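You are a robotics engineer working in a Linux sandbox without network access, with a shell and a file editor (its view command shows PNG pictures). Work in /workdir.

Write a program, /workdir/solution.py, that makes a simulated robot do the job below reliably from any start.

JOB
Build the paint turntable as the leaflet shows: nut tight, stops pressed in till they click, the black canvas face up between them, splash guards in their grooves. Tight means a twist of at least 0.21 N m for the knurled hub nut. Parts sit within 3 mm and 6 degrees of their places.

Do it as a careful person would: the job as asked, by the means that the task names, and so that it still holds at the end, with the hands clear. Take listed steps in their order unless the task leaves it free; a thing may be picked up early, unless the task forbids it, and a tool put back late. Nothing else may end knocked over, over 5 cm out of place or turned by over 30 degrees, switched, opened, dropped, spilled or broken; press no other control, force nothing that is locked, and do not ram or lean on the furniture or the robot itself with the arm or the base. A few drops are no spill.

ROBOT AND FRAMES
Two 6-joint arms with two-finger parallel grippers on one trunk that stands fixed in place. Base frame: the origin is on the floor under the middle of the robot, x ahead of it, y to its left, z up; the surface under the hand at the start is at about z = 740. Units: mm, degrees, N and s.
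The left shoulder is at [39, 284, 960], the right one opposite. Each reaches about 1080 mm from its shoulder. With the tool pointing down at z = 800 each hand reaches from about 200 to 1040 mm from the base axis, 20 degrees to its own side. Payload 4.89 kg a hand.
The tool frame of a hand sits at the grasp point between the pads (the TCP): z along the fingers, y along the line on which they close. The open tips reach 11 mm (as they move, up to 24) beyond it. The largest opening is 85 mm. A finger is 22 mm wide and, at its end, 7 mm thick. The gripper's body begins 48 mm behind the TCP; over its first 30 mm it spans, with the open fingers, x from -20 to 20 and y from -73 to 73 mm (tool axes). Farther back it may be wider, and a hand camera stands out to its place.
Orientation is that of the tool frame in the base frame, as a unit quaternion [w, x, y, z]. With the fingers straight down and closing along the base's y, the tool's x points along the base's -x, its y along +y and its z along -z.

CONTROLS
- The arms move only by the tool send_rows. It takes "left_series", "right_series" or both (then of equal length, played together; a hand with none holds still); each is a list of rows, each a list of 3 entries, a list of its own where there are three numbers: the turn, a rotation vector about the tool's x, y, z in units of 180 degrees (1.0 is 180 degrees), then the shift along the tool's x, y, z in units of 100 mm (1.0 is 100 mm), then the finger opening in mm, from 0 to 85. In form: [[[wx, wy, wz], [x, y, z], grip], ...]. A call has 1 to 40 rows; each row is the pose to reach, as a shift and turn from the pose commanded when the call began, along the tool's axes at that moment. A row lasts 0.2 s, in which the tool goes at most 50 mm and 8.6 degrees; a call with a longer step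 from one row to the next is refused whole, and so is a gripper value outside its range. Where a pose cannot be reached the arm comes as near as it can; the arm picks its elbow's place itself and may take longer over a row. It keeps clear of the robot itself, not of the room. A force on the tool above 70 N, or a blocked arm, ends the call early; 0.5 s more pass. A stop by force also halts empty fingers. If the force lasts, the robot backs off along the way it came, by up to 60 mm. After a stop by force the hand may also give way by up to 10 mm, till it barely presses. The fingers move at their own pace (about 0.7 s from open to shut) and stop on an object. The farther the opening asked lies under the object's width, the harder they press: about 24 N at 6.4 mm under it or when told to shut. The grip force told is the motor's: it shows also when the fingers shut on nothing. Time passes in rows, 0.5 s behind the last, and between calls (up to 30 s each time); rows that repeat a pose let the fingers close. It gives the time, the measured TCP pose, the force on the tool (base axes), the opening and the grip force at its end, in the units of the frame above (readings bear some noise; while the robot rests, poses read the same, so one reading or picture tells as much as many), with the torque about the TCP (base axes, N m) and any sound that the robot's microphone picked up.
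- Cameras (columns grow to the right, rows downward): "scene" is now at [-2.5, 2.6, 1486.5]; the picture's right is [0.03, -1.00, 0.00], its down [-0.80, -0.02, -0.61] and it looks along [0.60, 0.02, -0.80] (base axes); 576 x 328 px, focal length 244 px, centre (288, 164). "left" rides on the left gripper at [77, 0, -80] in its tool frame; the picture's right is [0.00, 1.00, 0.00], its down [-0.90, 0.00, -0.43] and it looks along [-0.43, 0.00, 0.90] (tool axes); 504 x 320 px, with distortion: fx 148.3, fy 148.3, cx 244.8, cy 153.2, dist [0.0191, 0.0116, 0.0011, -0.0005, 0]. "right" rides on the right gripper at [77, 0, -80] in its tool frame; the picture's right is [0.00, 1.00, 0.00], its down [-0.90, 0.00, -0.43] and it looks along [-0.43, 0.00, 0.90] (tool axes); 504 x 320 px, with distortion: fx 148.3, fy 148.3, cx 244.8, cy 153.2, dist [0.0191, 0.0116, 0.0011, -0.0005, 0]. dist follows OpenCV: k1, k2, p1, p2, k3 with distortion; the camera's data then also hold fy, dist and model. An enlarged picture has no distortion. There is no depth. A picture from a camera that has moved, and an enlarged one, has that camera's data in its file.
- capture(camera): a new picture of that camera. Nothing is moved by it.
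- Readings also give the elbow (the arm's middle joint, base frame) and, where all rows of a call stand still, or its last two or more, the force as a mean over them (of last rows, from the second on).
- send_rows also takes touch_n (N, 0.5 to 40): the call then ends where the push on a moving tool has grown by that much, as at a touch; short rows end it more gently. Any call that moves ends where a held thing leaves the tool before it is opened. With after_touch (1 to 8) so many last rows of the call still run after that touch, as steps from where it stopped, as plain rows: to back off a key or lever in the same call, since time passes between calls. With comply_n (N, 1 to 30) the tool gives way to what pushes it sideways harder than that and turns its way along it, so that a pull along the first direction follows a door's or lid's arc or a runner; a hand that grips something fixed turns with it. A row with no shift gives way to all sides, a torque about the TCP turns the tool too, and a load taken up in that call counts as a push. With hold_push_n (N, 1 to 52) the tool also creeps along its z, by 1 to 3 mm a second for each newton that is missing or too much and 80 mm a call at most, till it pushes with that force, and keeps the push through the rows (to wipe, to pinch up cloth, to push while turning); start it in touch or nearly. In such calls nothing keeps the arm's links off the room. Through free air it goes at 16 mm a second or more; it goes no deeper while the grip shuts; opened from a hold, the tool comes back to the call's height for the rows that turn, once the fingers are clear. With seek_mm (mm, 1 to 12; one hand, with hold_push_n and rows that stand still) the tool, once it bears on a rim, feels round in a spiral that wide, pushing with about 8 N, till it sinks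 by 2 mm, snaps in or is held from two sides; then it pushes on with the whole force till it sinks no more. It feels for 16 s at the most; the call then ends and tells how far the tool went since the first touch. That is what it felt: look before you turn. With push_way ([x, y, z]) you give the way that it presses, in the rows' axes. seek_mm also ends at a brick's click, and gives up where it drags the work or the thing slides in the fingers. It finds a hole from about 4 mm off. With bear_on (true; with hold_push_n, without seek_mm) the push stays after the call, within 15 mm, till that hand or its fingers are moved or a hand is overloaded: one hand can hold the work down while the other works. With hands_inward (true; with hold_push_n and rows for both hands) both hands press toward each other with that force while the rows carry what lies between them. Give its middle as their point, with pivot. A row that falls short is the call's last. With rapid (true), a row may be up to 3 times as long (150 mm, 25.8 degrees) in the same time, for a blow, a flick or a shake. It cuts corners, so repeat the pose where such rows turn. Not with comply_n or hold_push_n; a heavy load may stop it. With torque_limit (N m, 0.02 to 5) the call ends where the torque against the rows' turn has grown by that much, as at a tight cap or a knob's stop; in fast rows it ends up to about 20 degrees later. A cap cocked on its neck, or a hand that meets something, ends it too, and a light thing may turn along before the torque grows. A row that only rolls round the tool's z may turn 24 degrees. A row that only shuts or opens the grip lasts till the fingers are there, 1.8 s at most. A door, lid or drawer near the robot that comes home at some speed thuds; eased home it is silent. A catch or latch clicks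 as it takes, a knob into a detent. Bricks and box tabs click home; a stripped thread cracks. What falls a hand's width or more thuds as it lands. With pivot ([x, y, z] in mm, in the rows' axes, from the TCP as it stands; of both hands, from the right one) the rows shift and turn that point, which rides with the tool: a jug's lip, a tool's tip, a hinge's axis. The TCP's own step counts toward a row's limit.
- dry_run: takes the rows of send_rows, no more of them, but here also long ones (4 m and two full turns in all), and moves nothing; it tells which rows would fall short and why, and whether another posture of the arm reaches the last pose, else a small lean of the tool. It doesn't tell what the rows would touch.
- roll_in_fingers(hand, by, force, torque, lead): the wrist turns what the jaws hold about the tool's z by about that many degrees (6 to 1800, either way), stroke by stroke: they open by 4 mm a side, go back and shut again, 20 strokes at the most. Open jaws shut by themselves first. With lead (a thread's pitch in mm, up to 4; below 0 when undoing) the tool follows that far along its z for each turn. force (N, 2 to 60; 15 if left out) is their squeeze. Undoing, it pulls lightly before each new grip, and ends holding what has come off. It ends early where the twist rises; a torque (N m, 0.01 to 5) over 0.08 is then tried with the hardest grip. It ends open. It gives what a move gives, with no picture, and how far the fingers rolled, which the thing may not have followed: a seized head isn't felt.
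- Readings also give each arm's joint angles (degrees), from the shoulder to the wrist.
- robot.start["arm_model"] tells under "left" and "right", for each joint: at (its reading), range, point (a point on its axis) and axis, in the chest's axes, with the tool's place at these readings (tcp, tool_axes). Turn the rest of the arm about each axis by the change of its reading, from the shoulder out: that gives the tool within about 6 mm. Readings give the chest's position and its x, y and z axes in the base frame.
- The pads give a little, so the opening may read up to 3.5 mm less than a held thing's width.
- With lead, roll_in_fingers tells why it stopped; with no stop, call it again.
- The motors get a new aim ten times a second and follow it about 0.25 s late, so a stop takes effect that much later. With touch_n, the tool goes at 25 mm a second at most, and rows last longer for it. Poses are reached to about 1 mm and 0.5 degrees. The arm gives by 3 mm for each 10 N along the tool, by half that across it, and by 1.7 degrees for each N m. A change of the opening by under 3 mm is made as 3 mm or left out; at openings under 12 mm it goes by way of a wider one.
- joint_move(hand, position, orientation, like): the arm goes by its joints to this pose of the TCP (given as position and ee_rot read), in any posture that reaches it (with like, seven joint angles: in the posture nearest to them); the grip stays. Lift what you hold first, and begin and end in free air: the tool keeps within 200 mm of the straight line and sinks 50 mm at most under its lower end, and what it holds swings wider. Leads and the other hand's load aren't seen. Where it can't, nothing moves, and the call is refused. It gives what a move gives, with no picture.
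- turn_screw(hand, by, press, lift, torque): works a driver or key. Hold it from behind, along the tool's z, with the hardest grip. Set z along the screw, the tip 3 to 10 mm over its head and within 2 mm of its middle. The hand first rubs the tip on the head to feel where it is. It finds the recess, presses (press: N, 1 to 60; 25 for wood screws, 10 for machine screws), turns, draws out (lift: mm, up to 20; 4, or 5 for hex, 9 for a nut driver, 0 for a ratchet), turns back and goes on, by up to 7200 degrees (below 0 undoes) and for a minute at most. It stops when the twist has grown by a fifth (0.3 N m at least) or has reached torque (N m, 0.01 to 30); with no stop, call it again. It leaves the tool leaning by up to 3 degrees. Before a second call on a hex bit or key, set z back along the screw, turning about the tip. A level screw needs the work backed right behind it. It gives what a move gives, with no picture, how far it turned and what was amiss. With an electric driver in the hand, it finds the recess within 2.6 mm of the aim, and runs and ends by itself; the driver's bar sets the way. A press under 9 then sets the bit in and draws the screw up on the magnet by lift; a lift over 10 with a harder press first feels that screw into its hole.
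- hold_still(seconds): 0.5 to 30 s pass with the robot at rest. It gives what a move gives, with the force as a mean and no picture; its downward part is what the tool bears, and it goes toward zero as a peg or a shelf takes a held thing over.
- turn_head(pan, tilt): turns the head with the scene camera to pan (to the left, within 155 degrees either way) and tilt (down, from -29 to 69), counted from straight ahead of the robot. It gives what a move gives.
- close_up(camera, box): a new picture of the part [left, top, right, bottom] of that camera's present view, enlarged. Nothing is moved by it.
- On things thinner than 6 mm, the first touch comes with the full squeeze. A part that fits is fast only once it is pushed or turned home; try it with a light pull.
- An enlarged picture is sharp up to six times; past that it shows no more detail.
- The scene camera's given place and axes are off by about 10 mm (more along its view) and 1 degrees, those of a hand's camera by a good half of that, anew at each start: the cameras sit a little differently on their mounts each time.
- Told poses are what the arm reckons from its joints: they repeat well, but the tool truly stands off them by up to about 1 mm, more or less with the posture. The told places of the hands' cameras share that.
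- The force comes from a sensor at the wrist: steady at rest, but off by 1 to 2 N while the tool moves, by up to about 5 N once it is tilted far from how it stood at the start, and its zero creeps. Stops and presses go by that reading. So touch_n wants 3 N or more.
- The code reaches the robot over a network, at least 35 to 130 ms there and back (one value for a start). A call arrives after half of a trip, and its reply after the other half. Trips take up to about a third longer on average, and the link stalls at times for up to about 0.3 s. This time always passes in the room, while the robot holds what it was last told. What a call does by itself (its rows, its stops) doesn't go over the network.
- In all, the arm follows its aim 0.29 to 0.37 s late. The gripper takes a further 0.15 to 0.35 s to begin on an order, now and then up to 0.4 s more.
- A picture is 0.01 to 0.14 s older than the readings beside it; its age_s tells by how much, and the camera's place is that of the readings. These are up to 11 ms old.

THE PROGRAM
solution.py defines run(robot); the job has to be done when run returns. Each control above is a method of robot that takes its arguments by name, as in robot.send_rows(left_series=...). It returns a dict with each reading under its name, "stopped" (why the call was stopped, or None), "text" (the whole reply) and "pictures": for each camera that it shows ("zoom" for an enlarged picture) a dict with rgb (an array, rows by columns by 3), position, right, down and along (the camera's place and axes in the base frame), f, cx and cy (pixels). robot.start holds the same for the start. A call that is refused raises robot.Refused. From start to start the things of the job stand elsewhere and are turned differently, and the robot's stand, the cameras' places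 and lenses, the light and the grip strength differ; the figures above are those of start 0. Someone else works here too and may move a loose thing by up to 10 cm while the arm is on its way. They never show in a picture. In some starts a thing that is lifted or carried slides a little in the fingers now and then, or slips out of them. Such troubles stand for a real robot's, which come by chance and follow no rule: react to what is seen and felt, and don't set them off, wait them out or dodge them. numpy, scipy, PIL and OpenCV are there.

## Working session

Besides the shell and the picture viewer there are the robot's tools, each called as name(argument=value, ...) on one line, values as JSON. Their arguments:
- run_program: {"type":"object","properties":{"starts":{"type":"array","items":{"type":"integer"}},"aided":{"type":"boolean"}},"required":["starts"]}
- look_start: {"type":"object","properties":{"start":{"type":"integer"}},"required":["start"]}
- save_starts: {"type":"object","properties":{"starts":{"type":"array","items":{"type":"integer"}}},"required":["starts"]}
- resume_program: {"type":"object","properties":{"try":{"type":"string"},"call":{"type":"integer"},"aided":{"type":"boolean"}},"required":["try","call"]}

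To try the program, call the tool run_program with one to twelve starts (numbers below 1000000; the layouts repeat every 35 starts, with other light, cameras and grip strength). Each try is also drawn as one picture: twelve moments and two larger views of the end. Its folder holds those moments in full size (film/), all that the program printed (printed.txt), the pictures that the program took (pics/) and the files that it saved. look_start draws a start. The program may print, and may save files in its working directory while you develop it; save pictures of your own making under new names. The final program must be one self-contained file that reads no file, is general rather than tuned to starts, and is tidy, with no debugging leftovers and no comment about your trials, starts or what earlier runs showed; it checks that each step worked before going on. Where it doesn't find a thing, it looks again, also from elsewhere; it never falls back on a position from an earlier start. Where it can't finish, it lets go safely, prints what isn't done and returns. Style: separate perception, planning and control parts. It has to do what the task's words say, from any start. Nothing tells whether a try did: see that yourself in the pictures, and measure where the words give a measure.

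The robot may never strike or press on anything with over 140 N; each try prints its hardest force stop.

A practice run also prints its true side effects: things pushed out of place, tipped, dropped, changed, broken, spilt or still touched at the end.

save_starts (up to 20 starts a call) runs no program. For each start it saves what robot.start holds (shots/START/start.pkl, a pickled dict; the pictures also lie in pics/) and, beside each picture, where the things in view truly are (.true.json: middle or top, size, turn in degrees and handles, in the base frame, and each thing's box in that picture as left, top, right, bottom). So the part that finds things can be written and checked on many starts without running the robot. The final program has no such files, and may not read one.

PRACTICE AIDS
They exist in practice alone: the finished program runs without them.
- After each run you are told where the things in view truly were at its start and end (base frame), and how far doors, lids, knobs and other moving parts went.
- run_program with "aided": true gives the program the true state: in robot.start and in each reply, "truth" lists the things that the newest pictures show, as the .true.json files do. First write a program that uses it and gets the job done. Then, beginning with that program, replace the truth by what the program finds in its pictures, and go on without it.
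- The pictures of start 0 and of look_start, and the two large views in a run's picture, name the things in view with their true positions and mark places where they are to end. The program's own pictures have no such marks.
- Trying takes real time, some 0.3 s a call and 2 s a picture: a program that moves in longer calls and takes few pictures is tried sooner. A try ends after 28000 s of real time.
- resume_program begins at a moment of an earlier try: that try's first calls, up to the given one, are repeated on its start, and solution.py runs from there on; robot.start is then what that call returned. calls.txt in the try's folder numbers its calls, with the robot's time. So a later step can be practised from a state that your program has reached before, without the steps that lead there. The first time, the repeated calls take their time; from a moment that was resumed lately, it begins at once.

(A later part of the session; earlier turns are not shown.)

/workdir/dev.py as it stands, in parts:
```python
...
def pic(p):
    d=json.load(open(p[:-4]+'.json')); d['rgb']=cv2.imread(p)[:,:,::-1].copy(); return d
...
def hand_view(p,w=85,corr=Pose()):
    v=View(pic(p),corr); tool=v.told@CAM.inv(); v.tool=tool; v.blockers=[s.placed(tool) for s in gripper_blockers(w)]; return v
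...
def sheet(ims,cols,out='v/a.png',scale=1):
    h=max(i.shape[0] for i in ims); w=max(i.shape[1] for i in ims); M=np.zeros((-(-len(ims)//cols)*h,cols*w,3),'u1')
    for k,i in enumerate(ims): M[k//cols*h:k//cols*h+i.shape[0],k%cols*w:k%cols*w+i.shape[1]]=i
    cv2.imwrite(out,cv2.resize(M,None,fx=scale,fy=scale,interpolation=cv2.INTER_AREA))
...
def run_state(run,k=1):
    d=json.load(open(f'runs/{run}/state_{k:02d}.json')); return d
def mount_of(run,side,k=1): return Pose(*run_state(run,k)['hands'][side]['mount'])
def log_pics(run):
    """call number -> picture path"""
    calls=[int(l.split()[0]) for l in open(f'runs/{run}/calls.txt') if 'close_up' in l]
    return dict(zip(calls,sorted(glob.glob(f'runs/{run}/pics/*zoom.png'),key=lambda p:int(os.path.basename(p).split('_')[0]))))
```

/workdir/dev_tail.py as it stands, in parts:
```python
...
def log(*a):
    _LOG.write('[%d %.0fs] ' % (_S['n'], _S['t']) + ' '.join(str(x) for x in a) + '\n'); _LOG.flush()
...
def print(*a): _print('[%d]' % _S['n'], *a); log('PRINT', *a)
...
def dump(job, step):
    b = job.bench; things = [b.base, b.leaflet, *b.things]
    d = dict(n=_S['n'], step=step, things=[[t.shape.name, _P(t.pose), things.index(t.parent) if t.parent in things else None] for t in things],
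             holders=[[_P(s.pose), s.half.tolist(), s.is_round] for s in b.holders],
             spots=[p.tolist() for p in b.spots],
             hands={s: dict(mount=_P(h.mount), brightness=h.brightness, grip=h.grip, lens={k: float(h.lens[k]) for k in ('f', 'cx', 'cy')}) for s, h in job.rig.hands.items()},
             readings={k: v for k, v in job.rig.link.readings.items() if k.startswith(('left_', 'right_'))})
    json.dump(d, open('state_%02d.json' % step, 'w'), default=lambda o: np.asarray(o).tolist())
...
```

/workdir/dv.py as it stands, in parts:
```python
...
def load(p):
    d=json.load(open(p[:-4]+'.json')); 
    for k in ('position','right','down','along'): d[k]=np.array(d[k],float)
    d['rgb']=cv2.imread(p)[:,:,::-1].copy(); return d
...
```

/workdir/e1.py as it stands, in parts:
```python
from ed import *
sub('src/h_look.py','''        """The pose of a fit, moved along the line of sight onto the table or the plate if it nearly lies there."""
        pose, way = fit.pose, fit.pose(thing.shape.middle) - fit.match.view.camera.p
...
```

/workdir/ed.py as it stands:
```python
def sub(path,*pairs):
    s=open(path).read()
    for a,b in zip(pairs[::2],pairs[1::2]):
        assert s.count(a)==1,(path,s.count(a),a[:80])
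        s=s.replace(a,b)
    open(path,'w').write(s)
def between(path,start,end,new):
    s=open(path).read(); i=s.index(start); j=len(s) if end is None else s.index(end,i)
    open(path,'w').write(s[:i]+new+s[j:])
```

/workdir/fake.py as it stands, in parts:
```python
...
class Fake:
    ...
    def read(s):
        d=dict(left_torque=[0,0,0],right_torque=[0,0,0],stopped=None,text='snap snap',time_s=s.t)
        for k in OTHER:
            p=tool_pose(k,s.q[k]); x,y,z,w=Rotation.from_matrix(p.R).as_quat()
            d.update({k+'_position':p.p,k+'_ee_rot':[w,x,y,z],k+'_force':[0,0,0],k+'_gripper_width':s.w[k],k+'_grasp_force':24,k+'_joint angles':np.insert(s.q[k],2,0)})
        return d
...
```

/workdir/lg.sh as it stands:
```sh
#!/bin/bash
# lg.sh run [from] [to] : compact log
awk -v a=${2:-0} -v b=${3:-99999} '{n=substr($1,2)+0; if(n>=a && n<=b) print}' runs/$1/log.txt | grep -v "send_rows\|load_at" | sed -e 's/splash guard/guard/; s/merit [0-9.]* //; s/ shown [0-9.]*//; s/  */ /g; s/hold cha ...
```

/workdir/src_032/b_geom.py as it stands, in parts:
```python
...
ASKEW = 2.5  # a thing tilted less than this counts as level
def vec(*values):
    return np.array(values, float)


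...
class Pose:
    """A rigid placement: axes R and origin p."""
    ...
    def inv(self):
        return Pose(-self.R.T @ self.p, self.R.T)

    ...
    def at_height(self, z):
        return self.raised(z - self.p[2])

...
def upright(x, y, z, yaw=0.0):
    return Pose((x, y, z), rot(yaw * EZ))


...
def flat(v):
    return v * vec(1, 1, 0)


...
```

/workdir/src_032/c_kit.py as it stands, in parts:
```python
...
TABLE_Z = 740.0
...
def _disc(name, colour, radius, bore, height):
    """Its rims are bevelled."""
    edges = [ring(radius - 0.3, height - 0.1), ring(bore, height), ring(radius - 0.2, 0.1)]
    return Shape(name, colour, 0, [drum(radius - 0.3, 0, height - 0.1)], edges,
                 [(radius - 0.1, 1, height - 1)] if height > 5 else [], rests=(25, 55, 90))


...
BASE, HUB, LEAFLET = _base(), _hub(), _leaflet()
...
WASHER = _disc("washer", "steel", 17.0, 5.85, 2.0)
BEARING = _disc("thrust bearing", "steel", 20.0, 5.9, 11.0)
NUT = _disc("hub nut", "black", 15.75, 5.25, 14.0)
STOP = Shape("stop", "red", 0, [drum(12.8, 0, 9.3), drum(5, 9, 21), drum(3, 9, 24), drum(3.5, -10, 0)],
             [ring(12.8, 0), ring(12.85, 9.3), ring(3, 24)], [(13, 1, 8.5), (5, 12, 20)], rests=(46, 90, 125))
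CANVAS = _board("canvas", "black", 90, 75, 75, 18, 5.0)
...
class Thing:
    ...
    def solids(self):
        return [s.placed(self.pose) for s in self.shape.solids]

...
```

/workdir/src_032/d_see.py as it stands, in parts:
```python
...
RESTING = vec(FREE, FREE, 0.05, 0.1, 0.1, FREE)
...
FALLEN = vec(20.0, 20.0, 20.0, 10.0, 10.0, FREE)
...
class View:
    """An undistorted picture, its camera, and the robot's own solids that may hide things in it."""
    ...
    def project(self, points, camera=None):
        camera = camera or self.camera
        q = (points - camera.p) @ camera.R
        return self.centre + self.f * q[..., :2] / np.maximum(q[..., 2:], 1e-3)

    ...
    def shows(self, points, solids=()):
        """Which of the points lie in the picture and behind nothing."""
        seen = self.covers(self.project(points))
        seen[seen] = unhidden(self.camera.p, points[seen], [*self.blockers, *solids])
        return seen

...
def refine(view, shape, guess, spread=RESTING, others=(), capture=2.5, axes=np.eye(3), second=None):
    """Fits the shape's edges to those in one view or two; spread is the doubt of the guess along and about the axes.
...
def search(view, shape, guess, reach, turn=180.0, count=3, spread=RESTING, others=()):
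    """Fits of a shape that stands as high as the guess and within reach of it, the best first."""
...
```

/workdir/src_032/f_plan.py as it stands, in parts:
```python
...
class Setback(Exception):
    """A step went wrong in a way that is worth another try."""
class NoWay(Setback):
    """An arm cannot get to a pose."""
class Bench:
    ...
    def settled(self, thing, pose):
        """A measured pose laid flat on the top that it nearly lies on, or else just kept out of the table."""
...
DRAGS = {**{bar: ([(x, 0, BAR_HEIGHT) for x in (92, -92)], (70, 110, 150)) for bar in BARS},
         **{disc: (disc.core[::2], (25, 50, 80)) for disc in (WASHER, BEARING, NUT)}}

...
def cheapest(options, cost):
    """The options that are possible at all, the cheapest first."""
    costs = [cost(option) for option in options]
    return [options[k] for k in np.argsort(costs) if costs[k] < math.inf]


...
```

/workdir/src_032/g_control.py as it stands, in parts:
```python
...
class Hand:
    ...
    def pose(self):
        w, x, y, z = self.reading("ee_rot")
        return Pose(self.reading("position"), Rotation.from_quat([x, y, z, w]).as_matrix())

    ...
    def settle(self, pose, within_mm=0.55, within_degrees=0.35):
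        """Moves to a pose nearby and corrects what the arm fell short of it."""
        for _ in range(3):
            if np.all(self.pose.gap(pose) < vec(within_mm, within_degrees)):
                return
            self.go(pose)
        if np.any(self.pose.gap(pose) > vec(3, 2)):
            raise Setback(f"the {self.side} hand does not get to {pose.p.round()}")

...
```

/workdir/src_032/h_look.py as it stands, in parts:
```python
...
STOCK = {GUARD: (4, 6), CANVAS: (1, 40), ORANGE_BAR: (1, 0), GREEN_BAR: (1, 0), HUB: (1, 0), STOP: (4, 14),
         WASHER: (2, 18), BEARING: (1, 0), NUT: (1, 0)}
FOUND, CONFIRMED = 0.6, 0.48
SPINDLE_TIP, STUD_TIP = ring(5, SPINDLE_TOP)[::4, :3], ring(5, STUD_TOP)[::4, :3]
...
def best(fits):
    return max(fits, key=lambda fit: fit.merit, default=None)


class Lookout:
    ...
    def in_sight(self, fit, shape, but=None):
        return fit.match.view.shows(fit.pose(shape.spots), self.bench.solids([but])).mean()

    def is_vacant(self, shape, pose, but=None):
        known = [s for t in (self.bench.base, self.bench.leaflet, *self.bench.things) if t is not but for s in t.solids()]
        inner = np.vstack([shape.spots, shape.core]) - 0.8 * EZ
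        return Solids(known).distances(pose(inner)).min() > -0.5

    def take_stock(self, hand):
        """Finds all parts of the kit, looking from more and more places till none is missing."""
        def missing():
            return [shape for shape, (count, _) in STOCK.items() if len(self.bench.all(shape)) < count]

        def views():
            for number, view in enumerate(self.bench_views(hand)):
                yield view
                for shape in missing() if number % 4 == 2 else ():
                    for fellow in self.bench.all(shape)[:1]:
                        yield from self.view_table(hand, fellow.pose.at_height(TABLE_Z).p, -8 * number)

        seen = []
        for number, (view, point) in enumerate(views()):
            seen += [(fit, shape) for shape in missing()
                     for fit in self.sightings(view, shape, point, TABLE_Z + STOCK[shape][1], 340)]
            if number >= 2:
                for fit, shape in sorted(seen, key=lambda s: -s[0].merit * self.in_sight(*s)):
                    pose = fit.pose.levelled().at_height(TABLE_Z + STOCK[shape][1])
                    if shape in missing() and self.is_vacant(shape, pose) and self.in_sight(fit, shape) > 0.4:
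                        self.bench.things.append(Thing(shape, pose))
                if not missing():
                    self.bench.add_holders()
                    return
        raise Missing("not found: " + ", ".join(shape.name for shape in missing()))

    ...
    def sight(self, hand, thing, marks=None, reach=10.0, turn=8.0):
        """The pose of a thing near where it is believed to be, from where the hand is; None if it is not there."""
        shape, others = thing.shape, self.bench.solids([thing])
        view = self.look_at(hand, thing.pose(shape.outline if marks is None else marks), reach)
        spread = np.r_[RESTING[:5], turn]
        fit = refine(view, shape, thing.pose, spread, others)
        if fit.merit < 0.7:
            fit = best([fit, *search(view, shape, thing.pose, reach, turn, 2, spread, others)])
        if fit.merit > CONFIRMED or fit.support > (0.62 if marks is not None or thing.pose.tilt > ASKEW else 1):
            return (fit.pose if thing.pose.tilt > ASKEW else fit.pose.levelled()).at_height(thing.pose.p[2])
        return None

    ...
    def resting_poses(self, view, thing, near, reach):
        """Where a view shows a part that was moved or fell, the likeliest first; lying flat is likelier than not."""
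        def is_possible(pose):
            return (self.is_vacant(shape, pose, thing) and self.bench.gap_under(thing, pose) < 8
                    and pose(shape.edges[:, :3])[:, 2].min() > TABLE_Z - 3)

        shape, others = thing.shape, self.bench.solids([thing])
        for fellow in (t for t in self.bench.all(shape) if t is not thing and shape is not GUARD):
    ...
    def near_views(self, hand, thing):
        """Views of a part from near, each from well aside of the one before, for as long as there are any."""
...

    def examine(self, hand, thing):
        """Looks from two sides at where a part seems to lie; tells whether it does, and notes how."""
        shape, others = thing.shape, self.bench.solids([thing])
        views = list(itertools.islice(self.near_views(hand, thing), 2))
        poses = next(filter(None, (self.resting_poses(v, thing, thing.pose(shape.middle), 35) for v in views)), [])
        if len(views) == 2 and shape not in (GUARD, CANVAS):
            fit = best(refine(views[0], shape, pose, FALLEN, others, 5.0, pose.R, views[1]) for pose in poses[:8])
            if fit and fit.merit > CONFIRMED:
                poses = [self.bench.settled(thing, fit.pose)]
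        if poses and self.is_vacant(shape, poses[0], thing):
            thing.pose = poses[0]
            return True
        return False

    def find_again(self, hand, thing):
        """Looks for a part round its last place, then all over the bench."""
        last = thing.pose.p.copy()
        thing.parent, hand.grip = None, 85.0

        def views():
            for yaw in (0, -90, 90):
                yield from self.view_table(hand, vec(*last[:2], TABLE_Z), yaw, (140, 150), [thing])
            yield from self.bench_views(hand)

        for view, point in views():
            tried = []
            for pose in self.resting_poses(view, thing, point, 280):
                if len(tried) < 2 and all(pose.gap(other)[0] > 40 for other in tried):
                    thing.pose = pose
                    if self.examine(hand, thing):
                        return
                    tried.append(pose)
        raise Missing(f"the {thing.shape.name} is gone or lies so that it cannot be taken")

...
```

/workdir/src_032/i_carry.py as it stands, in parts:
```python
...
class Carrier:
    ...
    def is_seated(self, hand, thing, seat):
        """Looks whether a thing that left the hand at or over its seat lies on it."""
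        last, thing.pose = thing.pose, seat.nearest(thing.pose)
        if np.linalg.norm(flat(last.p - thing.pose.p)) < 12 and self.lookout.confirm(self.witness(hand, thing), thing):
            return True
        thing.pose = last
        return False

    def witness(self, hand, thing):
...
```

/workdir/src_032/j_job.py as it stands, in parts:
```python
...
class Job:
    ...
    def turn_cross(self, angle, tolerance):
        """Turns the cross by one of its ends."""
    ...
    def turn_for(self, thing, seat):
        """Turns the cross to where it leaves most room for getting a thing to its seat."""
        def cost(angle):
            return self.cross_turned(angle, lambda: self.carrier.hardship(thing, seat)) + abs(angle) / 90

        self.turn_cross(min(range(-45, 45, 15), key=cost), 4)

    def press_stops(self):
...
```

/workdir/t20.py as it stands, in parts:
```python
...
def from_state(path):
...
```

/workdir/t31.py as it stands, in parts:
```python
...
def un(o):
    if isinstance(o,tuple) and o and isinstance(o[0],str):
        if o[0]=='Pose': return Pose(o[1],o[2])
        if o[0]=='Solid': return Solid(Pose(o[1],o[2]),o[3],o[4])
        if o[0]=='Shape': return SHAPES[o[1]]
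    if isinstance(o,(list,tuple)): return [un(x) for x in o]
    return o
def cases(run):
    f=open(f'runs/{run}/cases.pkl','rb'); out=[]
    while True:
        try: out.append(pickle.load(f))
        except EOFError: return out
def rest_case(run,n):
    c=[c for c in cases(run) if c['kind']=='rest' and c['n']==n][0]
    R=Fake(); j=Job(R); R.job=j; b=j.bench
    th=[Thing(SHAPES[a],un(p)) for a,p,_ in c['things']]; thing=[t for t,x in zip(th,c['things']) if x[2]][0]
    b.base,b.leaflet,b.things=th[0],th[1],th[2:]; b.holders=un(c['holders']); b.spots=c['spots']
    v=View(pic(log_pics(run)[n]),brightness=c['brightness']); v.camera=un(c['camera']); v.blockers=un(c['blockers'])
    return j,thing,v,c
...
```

View /workdir/runs/032_start3/film.png

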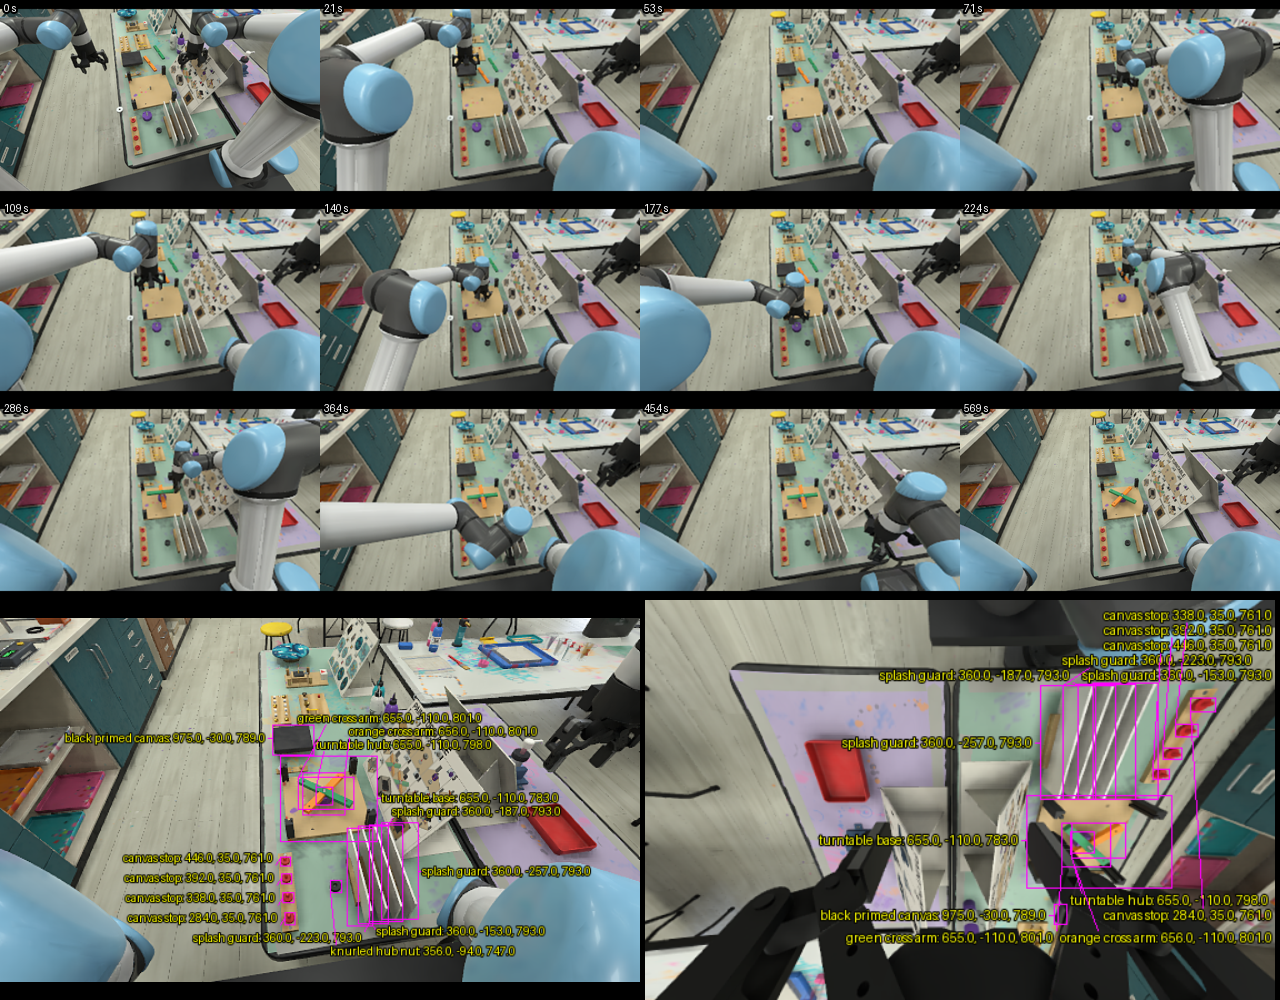

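```bash
cd /workdir; ./lg.sh 032_start3 30 62 420; cat > t38.py <<'E'
exec(open('dev.py').read())
P=log_pics('032_start3'); ns=[n for n in P if 36<n<56]; print(ns)
ims=[]
for n in ns[-6:]:
    v=View(pic(P[n]),mount_of('032_start3','left'))
    im=(v.rgb[:,:,::-1]*255).astype('u1').copy()
    for c in ((841,21,759),(841,-51,759),(495,-155,759)):
        p=v.project(np.array([c],float))[0]; cv2.circle(im,tuple(int(x) for x in p),22,(0,255,255),1)
    ims.append(im)
sheet(ims,2)
E
python3 t38.py
```

```text
[30 76s] cal right [-6.09 3.5 -0.92] [-0.2 0.4 -0.3] | err [ 0.8 -1.9 0.5] yaw 0.1 tt 0
[39 116s] stock [ 621.32 -293.54 740. ] 0.9691179505737337 [('washe', 841.0, -52.0), ('hub n', 356.0, -94.0), ('stop', 445.0, 34.0), ('hub', 458.0, -49.0), ('green', 1064.0, -268.0), ('thrus', 547.0, 105.0), ('canva', 973.0, -31.0), ('stop', 391.0, 34.0), ('splas', 358.0, -188.0), ('splas', 359.0, -258.0), ('orang', 936.0, -163.0), ('splas', 358.0, -223.0), ('splas', 357.0, -153.0), ('washe', 495.0, -155.0), ('stop',
[39 116s] === STEP 1 lay the first washer on the base cpu 25 pics 17
[41 123s] plan washer left cost 1.8 wide 47 
[42 123s] sight l washer sup 0.98 col 1.00 n 124 (1 fits) moved [0.4 0.56] -0.0 | err [-0. -0.5 0. ] yaw 0.0 tt 0
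[45 129s] seize l washer True width 34.0 force 30.6 tool [840.8 -51.5 776.8] [-0. 0. -1.]
[48 133s] sight l base sup 1.00 col 1.00 n 33 (1 fits) moved [-0.98 1.25] 0.0 | err [-0.2 -0.7 0.5] yaw 0.1 tt 0
[50 134s] load l washer sup 0.96 col 0.61 n 114 (2 fits) hc [-0.15 -0.64 0. ] [ 0.14 0.44 -0. ] | err [-0.2 -1.1 0.2] yaw 0.0 tt 0
[54 140s] lower True off [-0.53 0.31 6.3 ]
[57 143s] sight l washer sup 0.96 col 1.00 n 75 (1 fits) moved [-0.16 0.04] 0.0 | err [-0.4 -0.6 0. ] yaw 0.0 tt 0
[57 143s] === STEP 2 put on the thrust bearing cpu 27 pics 21
[58 148s] plan thrust bearing left cost 1.4 wide 53 
[59 148s] sight l thrust bearing sup 0.89 col 1.00 n 142 (1 fits) moved [ 1.38 -0.71] -0.0 | err [ 0.6 -0.9 0.5] yaw 0.0 tt 0
[62 154s] seize l thrust bearing True width 38.8 force 28.5 tool [549.2 103.6 765.1] [ 0. 0. -1.]
[37, 39, 42, 48, 50]
```

View /workdir/v/a.png

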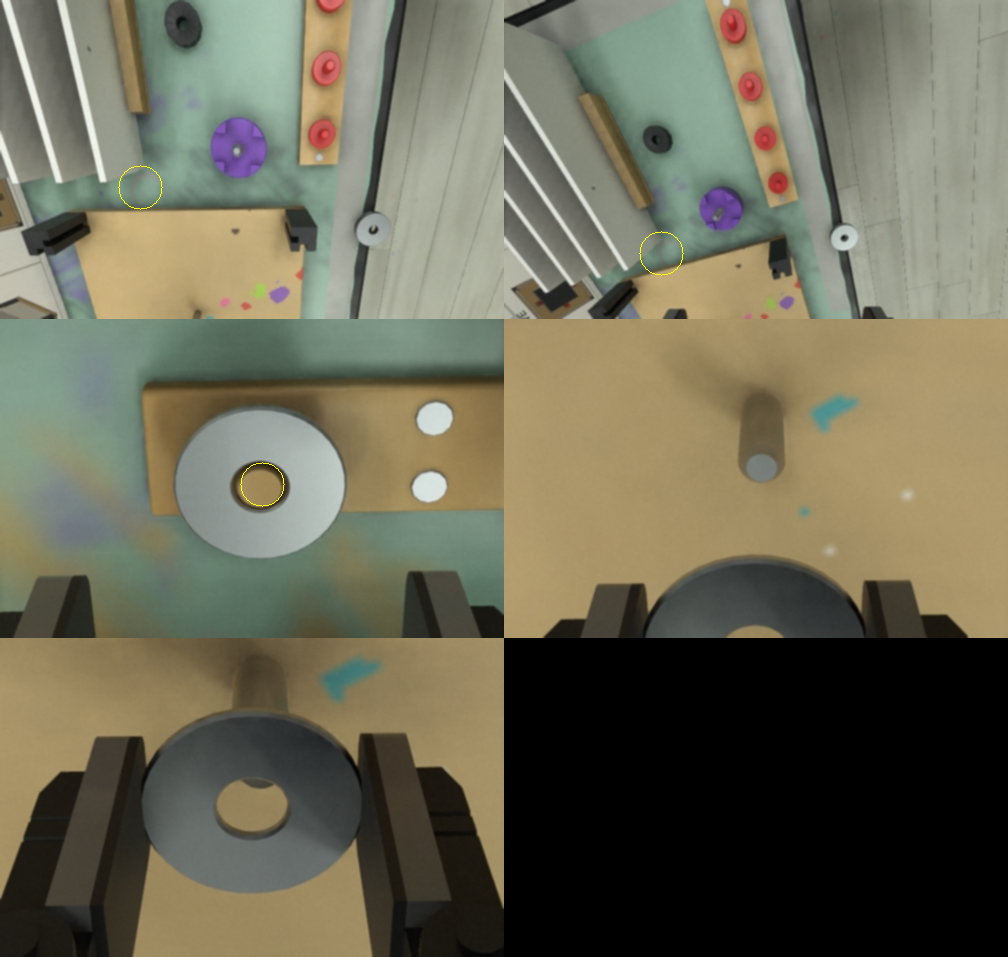

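```bash
cd /workdir; cat truth_list.py | head -20; cat t20.py | head -30; ls -d runs/0[23]*/state_01.json | tr '\n' ' '
```

```text
import json,glob,sys,os
def truth(s):
    seen={}
    for c in ('scene','left','right'):
        f=f'shots/{s}/pics/000_{c}.true.json'
        if not os.path.exists(f): continue
        for t in json.load(open(f))['things']:
            seen[(t['name'],tuple(t['centre']))]=t
    return [seen[k] for k in sorted(seen)]
if __name__=='__main__':
  for s in sorted(int(x) for x in os.listdir('shots')):
    T=truth(s); out=[]
    for n,a in (('turntable base','base'),('black primed canvas','canv'),('wide washer','wash'),('canvas stop','stop'),('splash guard','guard'),('orange cross arm','or'),('green cross arm','gr'),('thrust bearing','bear'),('turntable hub','hub'),('knurled hub nut','nut')):
        L=[t for t in T if t['name']==n]
        if not L: out.append(a+' -'); continue
        t=L[-1]; out.append('%s %d,%d%s'%(a,t['centre'][0],t['centre'][1],('@%d'%t['yaw']) if a in('base','or','gr') or (a in('canv','guard') and abs(t['yaw'])!=180) else '')+(' TILT' if t['tilt'] else ''))
    print(s,'|'.join(out), {t['name'] for t in T}-{'turntable base','black primed canvas','wide washer','canvas stop','splash guard','orange cross arm','green cross arm','thrust bearing','turntable hub','knurled hub nut'} or '', min(t['foot_top_z'][0] for t in T))
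import sys
src=open('fake.py').read().rsplit('\nif __name__',1)[0]; exec(src)
SHAPES = {s.name: s for s in (BASE, HUB, LEAFLET, ORANGE_BAR, GREEN_BAR, WASHER, BEARING, NUT, STOP, CANVAS, GUARD)}
def from_state(path):
    S=json.load(open(path)); R=Fake(); 
    for k in OTHER: R.q[k]=np.delete(S['readings'][k+'_joint angles'],2); R.w[k]=S['readings'][k+'_gripper_width']
    R.start.update(R.read()); j=Job(R); R.job=j; b=j.bench
    things=[Thing(SHAPES[n],Pose(*p)) for n,p,_ in S['things']]
    for t,(_,_,k) in zip(things,S['things']): t.parent=None if k is None else things[k]
    b.base,b.leaflet,b.things=things[0],things[1],things[2:]
    b.holders=[Solid(Pose(*p),h,r) for p,h,r in S['holders']]
    b.spots=[np.array(p) for p in S.get('spots',[])]
    for k in OTHER: j.rig.hands[k].grip=S['hands'][k]['grip']
    return R,j
if __name__=='__main__':
    R,j=from_state('runs/023_start8/state_11.json')
    for t in j.bench.things: print(t.shape.name,t.pose.p,round(t.pose.yaw,1),t.parent and t.parent.shape.name)
    print(j.bench.base.pose.p,j.bench.base.pose.yaw,j.bench.leaflet.pose.p)
    hub=j.the(HUB); rotor=[t for t in j.bench.things if t.rides_on(hub)]
    sp=j.rig.space_alone(j.left,rotor); sp2=j.rig.space(j.left)
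    for end in bar_ends(j.bars()):
        tool=straddle(end,94,0,36)
        print(round(end.yaw),[round(sp.cost(tool.turned(a*EZ,hub.pose.p),gripper_balls(36)),1) for a in range(-45,46,15)], sp.joints(tool), sp2.gaps(solve_joints('left',tool.raised(40)),gripper_balls(36)).min())
    for name,f in j.steps()[11:]:
        try: j.perform(name,f); print(name,'ok')
        except Exception as e: print(traceback.format_exc()[-800:]); break
runs/023_start1/state_01.json runs/023_start10/state_01.json runs/023_start8/state_01.json runs/026_start0/state_01.json runs/026_start1/state_01.json runs/026_start12/state_01.json runs/027_start10/state_01.json runs/027_start12/state_01.json runs/027_start2/state_01.json runs/027_start8/state_01.json runs/028_start0/state_01.json runs/028_start1/state_01.json runs/028_start10/state_01.json runs/028_start12/state_01.json runs/029_start37/state_01.json runs/029_start40/state_01.json runs/029_start44/state_01.json runs/030_start37/state_01.json runs/030_start40/state_01.json runs/030_start44/state_01.json runs/030_start47/state_01.json runs/031_start38/state_01.json runs/031_start41/state_01.json runs/031_start46/state_01.json runs/031_start48/state_01.json runs/032_start2/state_01.json runs/032_start3/state_01.json runs/032_start5/state_01.json runs/032_start6/state_01.json 
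```

```bash
cd /workdir; cat > t39.py <<'E'
src=open('t31.py').read().rsplit('\nif __name__',1)[0]; exec(src)
import re
out=[]
runs=[p.split('/')[1] for p in sorted(glob.glob('runs/0[23]*/state_01.json'))][int(sys.argv[1])::2]
for run in runs:
    L=open(f'runs/{run}/log.txt').read().splitlines()
    try:
        n0=[int(l[1:].split()[0]) for l in L if ' cal right' in l][-1]; n1=[int(l[1:].split()[0]) for l in L if ' stock ' in l][0]
    except IndexError: continue
    S=run_state(run); R,j=from_state(f'runs/{run}/state_01.json'); known=j.bench.things; j.bench.things=[]; j.bench.holders=[]
    P=log_pics(run); ns=[n for n in P if n0<n<=n1]; s=int(run.split('start')[1])
    views=[]
    for n in ns:
        v=hand_view(P[n],85,mount_of(run,'left')); v.brightness=S['hands']['left']['brightness']; views.append(v)
    for k,v in enumerate(views):
        point=v.camera.p+v.camera.R[:,2]*(760-v.camera.p[2])/v.camera.R[2,2]
        for shape in (WASHER,BEARING,NUT,STOP,HUB):
            for f in search(v,shape,upright(*point[:2],740+STOCK[shape][1]),340,count=3+STOCK[shape][0],others=j.bench.solids()):
                if f.merit<0.5: continue
                ins=j.lookout.in_sight(f,shape)
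                if ins<0.55: continue
                true=any(np.linalg.norm(flat(t.pose.p-f.pose.p))<6 for t in known if t.shape is shape) and not (run=='032_start3' and abs(f.pose.p[0]-495)<9 and shape is WASHER)
                other=[]
                allsol=[x for t in known if np.linalg.norm(flat(t.pose.p-f.pose.p))>12 for x in t.solids()]+j.bench.solids()
                for w in views:
                    if w is not v and w.shows(f.pose(shape.spots),allsol).mean()>0.7: other.append(round(refine(w,shape,f.pose,RESTING,allsol,4.0).merit,2))
                out.append((run,shape.name,bool(true),round(f.merit,2),round(f.support,2),round(ins,2),f.pose.p.round().tolist(),other,k))
pickle.dump(out,open(f'/tmp/surv{sys.argv[1]}.pkl','wb'))
E
time (python3 t39.py 0 & python3 t39.py 1; wait); cat > t40.py <<'E'
import pickle,numpy as np
O=pickle.load(open('/tmp/surv0.pkl','rb'))+pickle.load(open('/tmp/surv1.pkl','rb'))
for sh in sorted({o[1] for o in O}):
    T=sorted(o[3] for o in O if o[1]==sh and o[2]); print(sh,'true',len(T),np.percentile(T,[0,5,10,25,50]).round(2))
    print('   false',[(o[0][:3]+o[0][9:],float(o[3]),[float(x) for x in o[7]]) for o in sorted(O,key=lambda o:-o[3]) if o[1]==sh and not o[2]][:14])
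E
python3 t40.py
```

```text
hub true 88 [0.64 0.69 0.7  0.75 0.8 ]
   false []
hub nut true 61 [0.53 0.84 0.87 0.89 0.91]
   false [('0238', 0.64, []), ('03141', 0.64, [0.41999998688697815]), ('03146', 0.64, [0.3799999952316284]), ('02937', 0.63, []), ('02812', 0.63, []), ('03037', 0.63, []), ('03047', 0.62, []), ('03141', 0.62, [0.4399999976158142]), ('03138', 0.62, [0.14000000059604645]), ('0278', 0.61, []), ('02612', 0.6, []), ('03040', 0.59, []), ('0272', 0.58, []), ('0326', 0.5699999928474426, [])]
stop true 268 [0.5  0.65 0.79 0.84 0.89]
   false [('03040', 0.56, [0.44, 0.20999999344348907, 0.28999999165534973]), ('0231', 0.53, []), ('02712', 0.53, [0.3799999952316284]), ('0325', 0.52, [0.5, 0.23999999463558197, 0.3700000047683716]), ('02812', 0.51, [0.3199999928474426])]
thrust bearing true 72 [0.52 0.75 0.79 0.84 0.86]
   false [('0280', 0.57, []), ('0325', 0.57, []), ('03138', 0.54, []), ('0261', 0.52, [0.26, 0.47, 0.43, 0.3199999928474426]), ('0272', 0.52, []), ('0261', 0.51, [0.44, 0.39]), ('03047', 0.51, []), ('03138', 0.51, [0.31]), ('0261', 0.5, [0.46, 0.38]), ('0323', 0.5, []), ('0260', 0.5, []), ('03044', 0.5, [0.45, 0.25])]
washer true 77 [0.63 0.83 0.88 0.91 0.95]
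   false [('03138', 0.99, []), ('02810', 0.7, []), ('0272', 0.69, [0.42, 0.29]), ('02712', 0.68, [0.44, 0.36]), ('02310', 0.67, []), ('03044', 0.67, [0.57]), ('03047', 0.65, [0.41, 0.31]), ('03141', 0.65, [0.33, 0.3, 0.19]), ('03146', 0.65, []), ('0323', 0.64, [0.4, 0.53]), ('0322', 0.64, [0.46, 0.3]), ('0261', 0.62, [0.4, 0.4]), ('03146', 0.61, [0.25, 0.28, 0.42]), ('02810', 0.58, [0.42, 0.31])]
real	5m30.528s
user	9m44.219s
sys	0m56.169s
```

```bash
cd /workdir; cat > t41.py <<'E'
src=open('t31.py').read().rsplit('\nif __name__',1)[0]; exec(src)
for run in sys.argv[1:]:
    C=[c for c in cases(run) if c['kind']=='rest' and c['reach']<100]; P=log_pics(run); ns=sorted(P)
    for n in sorted({c['n'] for c in C}):
        CC=[c for c in C if c['n']==n]; c=CC[0]
        j,thing,v,_=rest_case(run,n); sh=thing.shape; k=ns.index(n); mount=v.told.inv()@v.camera
        # both pictures of the examination
        views=[hand_view(P[m],85,Pose()) for m in (ns[k-1],n)]
        S=run_state(run)['hands']; side=min(S,key=lambda s:min(np.linalg.norm((w.told@Pose(*S[s]['mount'])).p-un(c['camera']).p) for w in views))
        for w in views: w.camera=w.told@Pose(*S[side]['mount']); w.brightness=c['brightness']
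        poses=[p for w in views for p in j.lookout.resting_poses(w,thing,c['near'],35)[:4]]
        if not poses: print(run,n,sh.name,'none'); continue
        fit=best(refine(views[0],sh,p,FALLEN,j.bench.solids([thing]),5.0,p.R,views[1]) for p in poses)
        p=fit.pose; T_=[t for t in c['truth'] if sh.name.split()[-1] in t['name'] and 'centre' in t]; t=min(T_,key=lambda t:np.linalg.norm(p.p-t['centre']),default=dict(centre=(0,0,0),tilt=0))
        print(run,n,sh.name,'merit %.2f sup %.2f shown %.2f'%(fit.merit,fit.support,fit.shown),p(sh.middle).round(),round(p.tilt),'| err %.0f'%np.linalg.norm(p(sh.middle)-t['centre']),t['tilt'],flush=True)
E
(python3 t41.py 032_start3 032_start2 030_start37 030_start40 > f1.txt 2>&1 & python3 t41.py 030_start44 030_start47 > f2.txt 2>&1; wait); cat f1.txt f2.txt
```

```text
032_start3 144 washer none
032_start3 150 washer merit 0.13 sup 0.15 shown 1.00 [ 245. -106.  762.] 95 | err 410 0
032_start3 171 washer none
032_start3 175 washer none
032_start3 181 washer merit 0.03 sup 0.03 shown 0.69 [ 411. -385.  761.] 84 | err 367 0
032_start2 69 thrust bearing merit 0.80 sup 0.80 shown 1.00 [360. -39. 746.] 2 | err 2 0
030_start37 94 washer none
030_start37 99 washer merit 0.90 sup 0.90 shown 1.00 [808.  61. 742.] 2 | err 1 0
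030_start37 114 washer merit 0.91 sup 0.91 shown 1.00 [808.  61. 742.] 2 | err 2 0
030_start37 135 washer merit 0.92 sup 0.92 shown 1.00 [807.  72. 742.] 1 | err 1 0
030_start37 149 washer merit 0.91 sup 0.91 shown 1.00 [806.  72. 742.] 2 | err 1 0
030_start37 162 washer merit 0.94 sup 0.94 shown 1.00 [806.  72. 742.] 1 | err 1 0
030_start37 176 washer merit 0.95 sup 0.95 shown 0.98 [805.  77. 742.] 1 | err 1 0
030_start37 210 stop none
030_start37 224 stop none
030_start37 228 stop none
030_start37 235 stop none
030_start37 241 stop none
030_start37 247 stop none
030_start37 253 stop none
030_start37 257 stop merit 0.00 sup 0.00 shown 0.00 [295.  19. 751.] 45 | err 4 42
030_start37 284 stop none
030_start37 288 stop merit 0.88 sup 0.88 shown 1.00 [295.  20. 753.] 42 | err 2 42
030_start37 296 stop merit 0.87 sup 0.87 shown 1.00 [295.  20. 753.] 42 | err 2 42
030_start40 65 washer merit 0.95 sup 0.95 shown 1.00 [ 886. -130.  743.] 1 | err 2 0
030_start40 77 washer merit 0.90 sup 0.90 shown 1.00 [ 886. -130.  742.] 2 | err 1 0
030_start40 89 washer merit 0.95 sup 0.95 shown 1.00 [ 887. -131.  742.] 1 | err 2 0
030_start40 101 washer merit 0.94 sup 0.94 shown 1.00 [ 887. -131.  742.] 0 | err 2 0
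030_start40 113 washer merit 0.92 sup 0.92 shown 1.00 [ 888. -132.  742.] 2 | err 2 0
030_start40 125 washer merit 0.92 sup 0.92 shown 1.00 [ 887. -132.  742.] 2 | err 2 0
030_start40 137 washer merit 0.92 sup 0.92 shown 1.00 [ 889. -133.  742.] 1 | err 2 0
030_start40 149 washer merit 0.92 sup 0.92 shown 1.00 [ 889. -135.  742.] 2 | err 2 0
030_start40 161 washer merit 0.93 sup 0.93 shown 1.00 [ 889. -135.  742.] 1 | err 2 0
030_start40 173 washer merit 0.94 sup 0.94 shown 1.00 [ 889. -135.  742.] 2 | err 2 0
030_start40 190 washer merit 0.77 sup 0.82 shown 0.99 [874.  12. 751.] 40 | err 1 38
030_start44 70 washer merit 0.92 sup 0.92 shown 1.00 [ 886. -188.  743.] 0 | err 2 0
030_start44 82 washer merit 0.92 sup 0.92 shown 1.00 [ 886. -187.  742.] 0 | err 1 0
030_start44 94 washer merit 0.92 sup 0.92 shown 1.00 [ 886. -187.  742.] 0 | err 2 0
030_start44 106 washer merit 0.92 sup 0.92 shown 1.00 [ 887. -187.  742.] 0 | err 2 0
030_start44 118 washer merit 0.92 sup 0.92 shown 1.00 [ 887. -187.  742.] 0 | err 2 0
030_start44 130 washer merit 0.91 sup 0.91 shown 1.00 [ 887. -188.  743.] 0 | err 2 0
030_start44 142 washer merit 0.92 sup 0.92 shown 1.00 [ 892. -188.  742.] 0 | err 2 0
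030_start44 176 washer none
030_start44 181 washer merit 0.76 sup 0.87 shown 0.93 [859.   8. 742.] 2 | err 1 0
030_start44 196 stop none
030_start44 200 stop none
030_start44 1589 splash guard merit 0.95 sup 0.95 shown 0.74 [ 408. -151.  794.] 2 | err 1 2
030_start47 56 washer merit 0.86 sup 0.86 shown 1.00 [835.  71. 741.] 4 | err 1 0
030_start47 68 washer merit 0.88 sup 0.88 shown 1.00 [835.  71. 741.] 2 | err 1 0
030_start47 80 washer merit 0.90 sup 0.90 shown 1.00 [835.  68. 741.] 2 | err 1 0
030_start47 92 washer merit 0.88 sup 0.88 shown 1.00 [835.  68. 741.] 2 | err 1 0
030_start47 104 washer merit 0.92 sup 0.92 shown 1.00 [835.  69. 741.] 2 | err 1 0
030_start47 117 washer merit 0.87 sup 0.87 shown 1.00 [835.  70. 741.] 3 | err 2 0
030_start47 129 washer merit 0.88 sup 0.88 shown 1.00 [835.  70. 741.] 3 | err 1 0
030_start47 144 washer merit 0.96 sup 0.96 shown 1.00 [835.  72. 742.] 1 | err 1 0
030_start47 159 washer merit 0.86 sup 0.86 shown 1.00 [837.  71. 741.] 4 | err 1 0
030_start47 190 washer merit 0.86 sup 0.86 shown 0.89 [813. 218. 745.] 11 | err 1 11
030_start47 223 stop none
030_start47 227 stop none
030_start47 234 stop none
030_start47 240 stop none
030_start47 247 stop none
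030_start47 253 stop none
030_start47 259 stop none
030_start47 263 stop none
030_start47 272 stop none
030_start47 276 stop merit 0.75 sup 0.84 shown 0.98 [508. 142. 754.] 126 | err 3 125
030_start47 819 splash guard merit 0.91 sup 0.96 shown 0.85 [359. -21. 793.] 4 | err 1 4
030_start47 1193 splash guard none
030_start47 1199 splash guard none
030_start47 1205 splash guard merit 0.76 sup 0.92 shown 0.85 [359. -21. 793.] 4 | err 1 4
```

```bash
cd /workdir; cat > e2.py <<'E'
from ed import *
sub('src/c_kit.py','''NUT = _disc("hub nut", "black", 15.75, 5.25, 14.0)
''','''NUT = _disc("hub nut", "black", 15.75, 5.25, 14.0)
DISCS = WASHER, BEARING, NUT
''')
sub('src/f_plan.py','for disc in (WASHER, BEARING, NUT)}}','for disc in DISCS}}')
sub('src/g_control.py','''raise Setback(f"the {self.side} hand does not get to''','''raise NoWay(f"the {self.side} hand does not get to''')
sub('src/h_look.py','FOUND, CONFIRMED = 0.6, 0.48','UNMISTAKABLE, FOUND, CONFIRMED = 0.77, 0.6, 0.48',
'''        """Finds all parts of the kit, looking from more and more places till none is missing."""
''','''        """Finds all parts of the kit, looking from more and more places till none is missing.

        Stains and shadows can pass for the colourless discs, so a poor fit of one counts only when no view does better.
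        """
''',
'''                    if shape in missing() and self.is_vacant(shape, pose) and self.in_sight(fit, shape) > 0.4:
''','''                    if (shape in missing() and (shape not in DISCS or fit.merit > UNMISTAKABLE or number > 11)
                            and self.is_vacant(shape, pose) and self.in_sight(fit, shape) > 0.4):
''',
'''        if fit.merit > CONFIRMED or fit.support > (0.62 if marks is not None or thing.pose.tilt > ASKEW else 1):
''','''        if fit.merit > CONFIRMED or fit.support > (FOUND if marks is not None or thing.pose.tilt > ASKEW else 0.85):
''',
'''                    and pose(shape.edges[:, :3])[:, 2].min() > TABLE_Z - 3)
''','''                    and pose(shape.edges[:, :3])[:, 2].min() > TABLE_Z - 3
                    and not (shape is WASHER and abs(pose.tilt - 90) < 20))
''')
between('src/h_look.py','    def examine(self','    def find_again','''    def examine(self, hand, thing):
        """Looks from near at where a part seems to lie; tells whether two views agree that it does, and notes how."""
        shape, others, views, poses = thing.shape, self.bench.solids([thing]), [], []
        for view in itertools.islice(self.near_views(hand, thing), 3):
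            poses += self.resting_poses(view, thing, thing.pose(shape.middle), 35)[:5]
            if views and not poses:
                break
            fit = best(refine(view, shape, pose, FALLEN, others, 5.0, pose.R, v) for v in views for pose in poses)
            if fit and fit.merit > CONFIRMED and self.is_vacant(shape, self.bench.settled(thing, fit.pose), thing):
                thing.pose = self.bench.settled(thing, fit.pose)
                return True
            views.append(view)
        return False

''')
sub('src/h_look.py','''        last = thing.pose.p.copy()
        thing.parent, hand.grip = None, 85.0
''','''        last, thing.parent, hand.grip = thing.pose, None, 85.0
''','vec(*last[:2], TABLE_Z), yaw','last.at_height(TABLE_Z).p, yaw',
'''                    tried.append(pose)
''','''                    thing.pose = last
                    tried.append(pose)
''')
sub('src/j_job.py','''        self.turn_cross(min(range(-45, 45, 15), key=cost), 4)
''','''        self.turn_cross(next(iter(cheapest(range(-45, 45, 15), cost)), 0), 4)
''')
E
python3 e2.py; python3 mk.py; ./lg.sh 032_start2 57 82 200; for s in 2 5 6; do ./lg.sh 032_start$s | grep -E "lower False|dip|pressed|PRINT|roll|dragged|VIA" | cut -c1-60 | tr '\n' ';'; echo; done
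```

```text
[57 138s] sight l washer sup 0.97 col 0.99 n 74 (1 fits) moved [ 0.13 -0.56] -0.0 | err [ 1.7 -0.2 0. ] yaw 0.0 tt 0
[57 138s] === STEP 2 put on the thrust bearing cpu 28 pics 21
[58 143s] plan thrust bearing left cost 2.0 wide 53 
[59 143s] sight l thrust bearing sup 0.81 col 0.86 n 142 (1 fits) moved [0.27 0.22] -0.0 | err [2. 0.1 0.5] yaw 0.0 tt 0
[61 148s] seize l thrust bearing True width 38.4 force 20.4 tool [360.4 -39.7 767.5] [ 0.06 -0.25 -0.97]
[63 152s] PRINT thrust bearing: what the left hand held slipped out
[65 155s] resting thrust bearing reach 280 cpu 2 [([360.0, -39.0, 745.0], 0)] | truth [([358.0, -39.0, 745.0], 97.0, 0)]
[69 164s] resting thrust bearing reach 35 cpu 0 [([360.0, -39.0, 745.0], 0)] | truth [([358.0, -39.0, 745.0], 97.0, 0)]
[69 164s] found again thrust bearing [359.75 -39.29 740. ] | err [ 1.8 -0.3 0.5] yaw 0.0 tt 0
[70 168s] plan thrust bearing left cost 1.8 wide 53 
[71 168s] sight l thrust bearing sup 0.94 col 0.94 n 142 (1 fits) moved [ 0.41 -0.03] 0.0 | err [ 2.2 -0.3 0.5] yaw 0.0 tt 0
[73 172s] seize l thrust bearing True width 38.8 force 20.3 tool [359.7 -39.1 765.7] [ 0. -0. -1.]
[76 179s] sight l base sup 1.00 col 1.00 n 33 (1 fits) moved [-0.12 -0.22] 0.0 | err [1.5 0.1 0.5] yaw 0.1 tt 0
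[78 180s] load l thrust bearing sup 0.96 col 0.55 n 123 (2 fits) hc [-0.34 0.29 0. ] [-0.01 1.2 0. ] | err [ 2.5 0.4 -0. ] yaw 0.0 tt 1
[63 152s] PRINT thrust bearing: what the left hand held slip;[178 428s] roll_in_fingers [('r', [654.3, -60.3, 841.7], [0.;[179 493s] roll_in_fingers [('r', [655.6, -61.0, 839.2], [0.;[180 530s] roll_in_fingers [('r', [654.7, -60.0, 839.4], [0.;[250 646s] lower False off [0.43 0.37 0.7 ];[275 685s] pressed 2;[291 720s] pressed 2;[356 875s] dip True;[379 920s] dip True;[401 964s] dip True;[422 1007s] dip True;
[177 455s] roll_in_fingers [('r', [705.2, -109.8, 840.6], [-;[178 521s] roll_in_fingers [('r', [705.2, -110.0, 836.7], [-;[179 558s] roll_in_fingers [('r', [704.8, -110.3, 836.5], [-;[268 708s] pressed 2;[283 743s] pressed 2;[349 918s] dip True;[372 977s] dip True;[391 1019s] dip True;[415 1076s] dip True;
[164 413s] roll_in_fingers [('r', [654.8, 89.5, 841.9], [-0.;[165 479s] roll_in_fingers [('r', [654.9, 88.9, 840.2], [-0.;[166 516s] roll_in_fingers [('r', [654.5, 90.2, 839.9], [-0.;[255 694s] pressed 2;[264 717s] PRINT Again: press the stops home, as a stop is n;[278 752s] pressed 2;[339 913s] dip True;[363 969s] dip True;[385 1020s] dip True;[406 1065s] dip True;
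```

```bash
cd /workdir; grep -h "PRINT" runs/02[3-8]*/log.txt runs/032*/log.txt | sed -e 's/^\[[0-9]* [0-9]*s\] //' | cut -c1-110 | sort | uniq -c | sort -rn | head -30; grep -l "not where it was seen" runs/0*/log.txt; ./lg.sh 032_start2 176 182 330; grep -h "roll_in" runs/032_start2/log.txt | cut -c1-330
```

```text
      6 PRINT looking for the washer: it is not where it was seen
      3 PRINT washer: it is not where it was seen
      3 PRINT Again: lay on the second washer, as the hub is not to be seen.
      2 PRINT thrust bearing: what the left hand held slipped out
      2 PRINT taking the washer again: the washer does not go onto its seat
      2 PRINT putting the washer back: the washer does not go onto its seat
      2 PRINT Stopped, as the splash guard does not go onto its seat. Not done: light.
      1 PRINT orange cross arm: what the left hand held slipped out
      1 PRINT looking for the thrust bearing: what the left hand held slipped out
      1 PRINT looking for the thrust bearing: it is not where it was seen
      1 PRINT green cross arm: what the left hand held slipped out
      1 PRINT Stopped: there is no way to the cross arm. Not done: lay in the canvas; square the cross to the base; pu
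      1 PRINT Stopped: the washer cannot be mounted. Not done: lay the first washer on the base; put on the thrust bea
      1 PRINT Stopped: not found: splash guard. Not done: find the kit; lay the first washer on the base; put on the t
      1 PRINT Stopped: no hand can get at the washer. Not done: lay the first washer on the base; put on the thrust be
      1 PRINT Stopped, as the left arm does not reach [925. 261. 813.]. Not done: light.
      1 PRINT Stopped, as the hub is not to be seen. Not done: lay on the second washer; put on the nut; tighten the n
      1 PRINT Stopped, as not found: splash guard. Not done: find the kit; lay the first washer on the base; put on th
      1 PRINT Stopped, as no hand can get at the washer. Not done: lay on the second washer; put on the nut; tighten t
      1 PRINT Stopped, as no hand can get at the canvas. Not done: lay in the canvas; square the cross to the base; pu
      1 PRINT Stopped, as no free path for the right arm to [284. 235. 804.]. Not done: put in the stops; press the st
      1 PRINT Stopped, as no free path for the left arm to [343.  12. 881.]. Not done: put in the splash guards.
      1 PRINT Stopped, as no free path for the left arm to [ 393. -209.  882.]. Not done: put in the splash guards.
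      1 PRINT Again: press the stops home, as a stop is not under the fingers.
      1 PRINT Again: lay on the second washer, as the left hand does not get to [ 183. -244.  880.].
      1 PRINT Again: lay in the orange arm, as there is no room for the fingers.
runs/023_start1/log.txt
runs/023_start10/log.txt
runs/023_start8/log.txt
runs/030_start37/log.txt
runs/030_start47/log.txt
runs/032_start3/log.txt
[176 359s] sight r hub nut sup 0.94 col 1.00 n 126 (1 fits) moved [0.07 0.38] -0.0 | err [1.3 1.6 0. ] yaw 0.0 tt 0
[178 428s] roll_in_fingers [('r', [654.3, -60.3, 841.7], [0.3, -0.1, 0.3], 47.3)] 1030.0
[179 493s] roll_in_fingers [('r', [655.6, -61.0, 839.2], [0.7, 0.2, 0.1], 47.3)] 900.0
[180 530s] roll_in_fingers [('r', [654.7, -60.0, 839.4], [0.6, -0.5, 0.5], 46.4)] the twist at the wrist rose to the torque asked for 236.0
[182 533s] sight r hub nut sup 0.92 col 1.00 n 124 (1 fits) moved [-0.59 0.69] 0.0 | err [0.7 1.3 0. ] yaw 0.0 tt 0
[178 428s]    roll_in_fingers [('r', [654.3, -60.3, 841.7], [0.3, -0.1, 0.3], 47.3)]   1030.0
[179 493s]    roll_in_fingers [('r', [655.6, -61.0, 839.2], [0.7, 0.2, 0.1], 47.3)]   900.0
[180 530s]    roll_in_fingers [('r', [654.7, -60.0, 839.4], [0.6, -0.5, 0.5], 46.4)] the twist at the wrist rose to the torque asked for  236.0
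```

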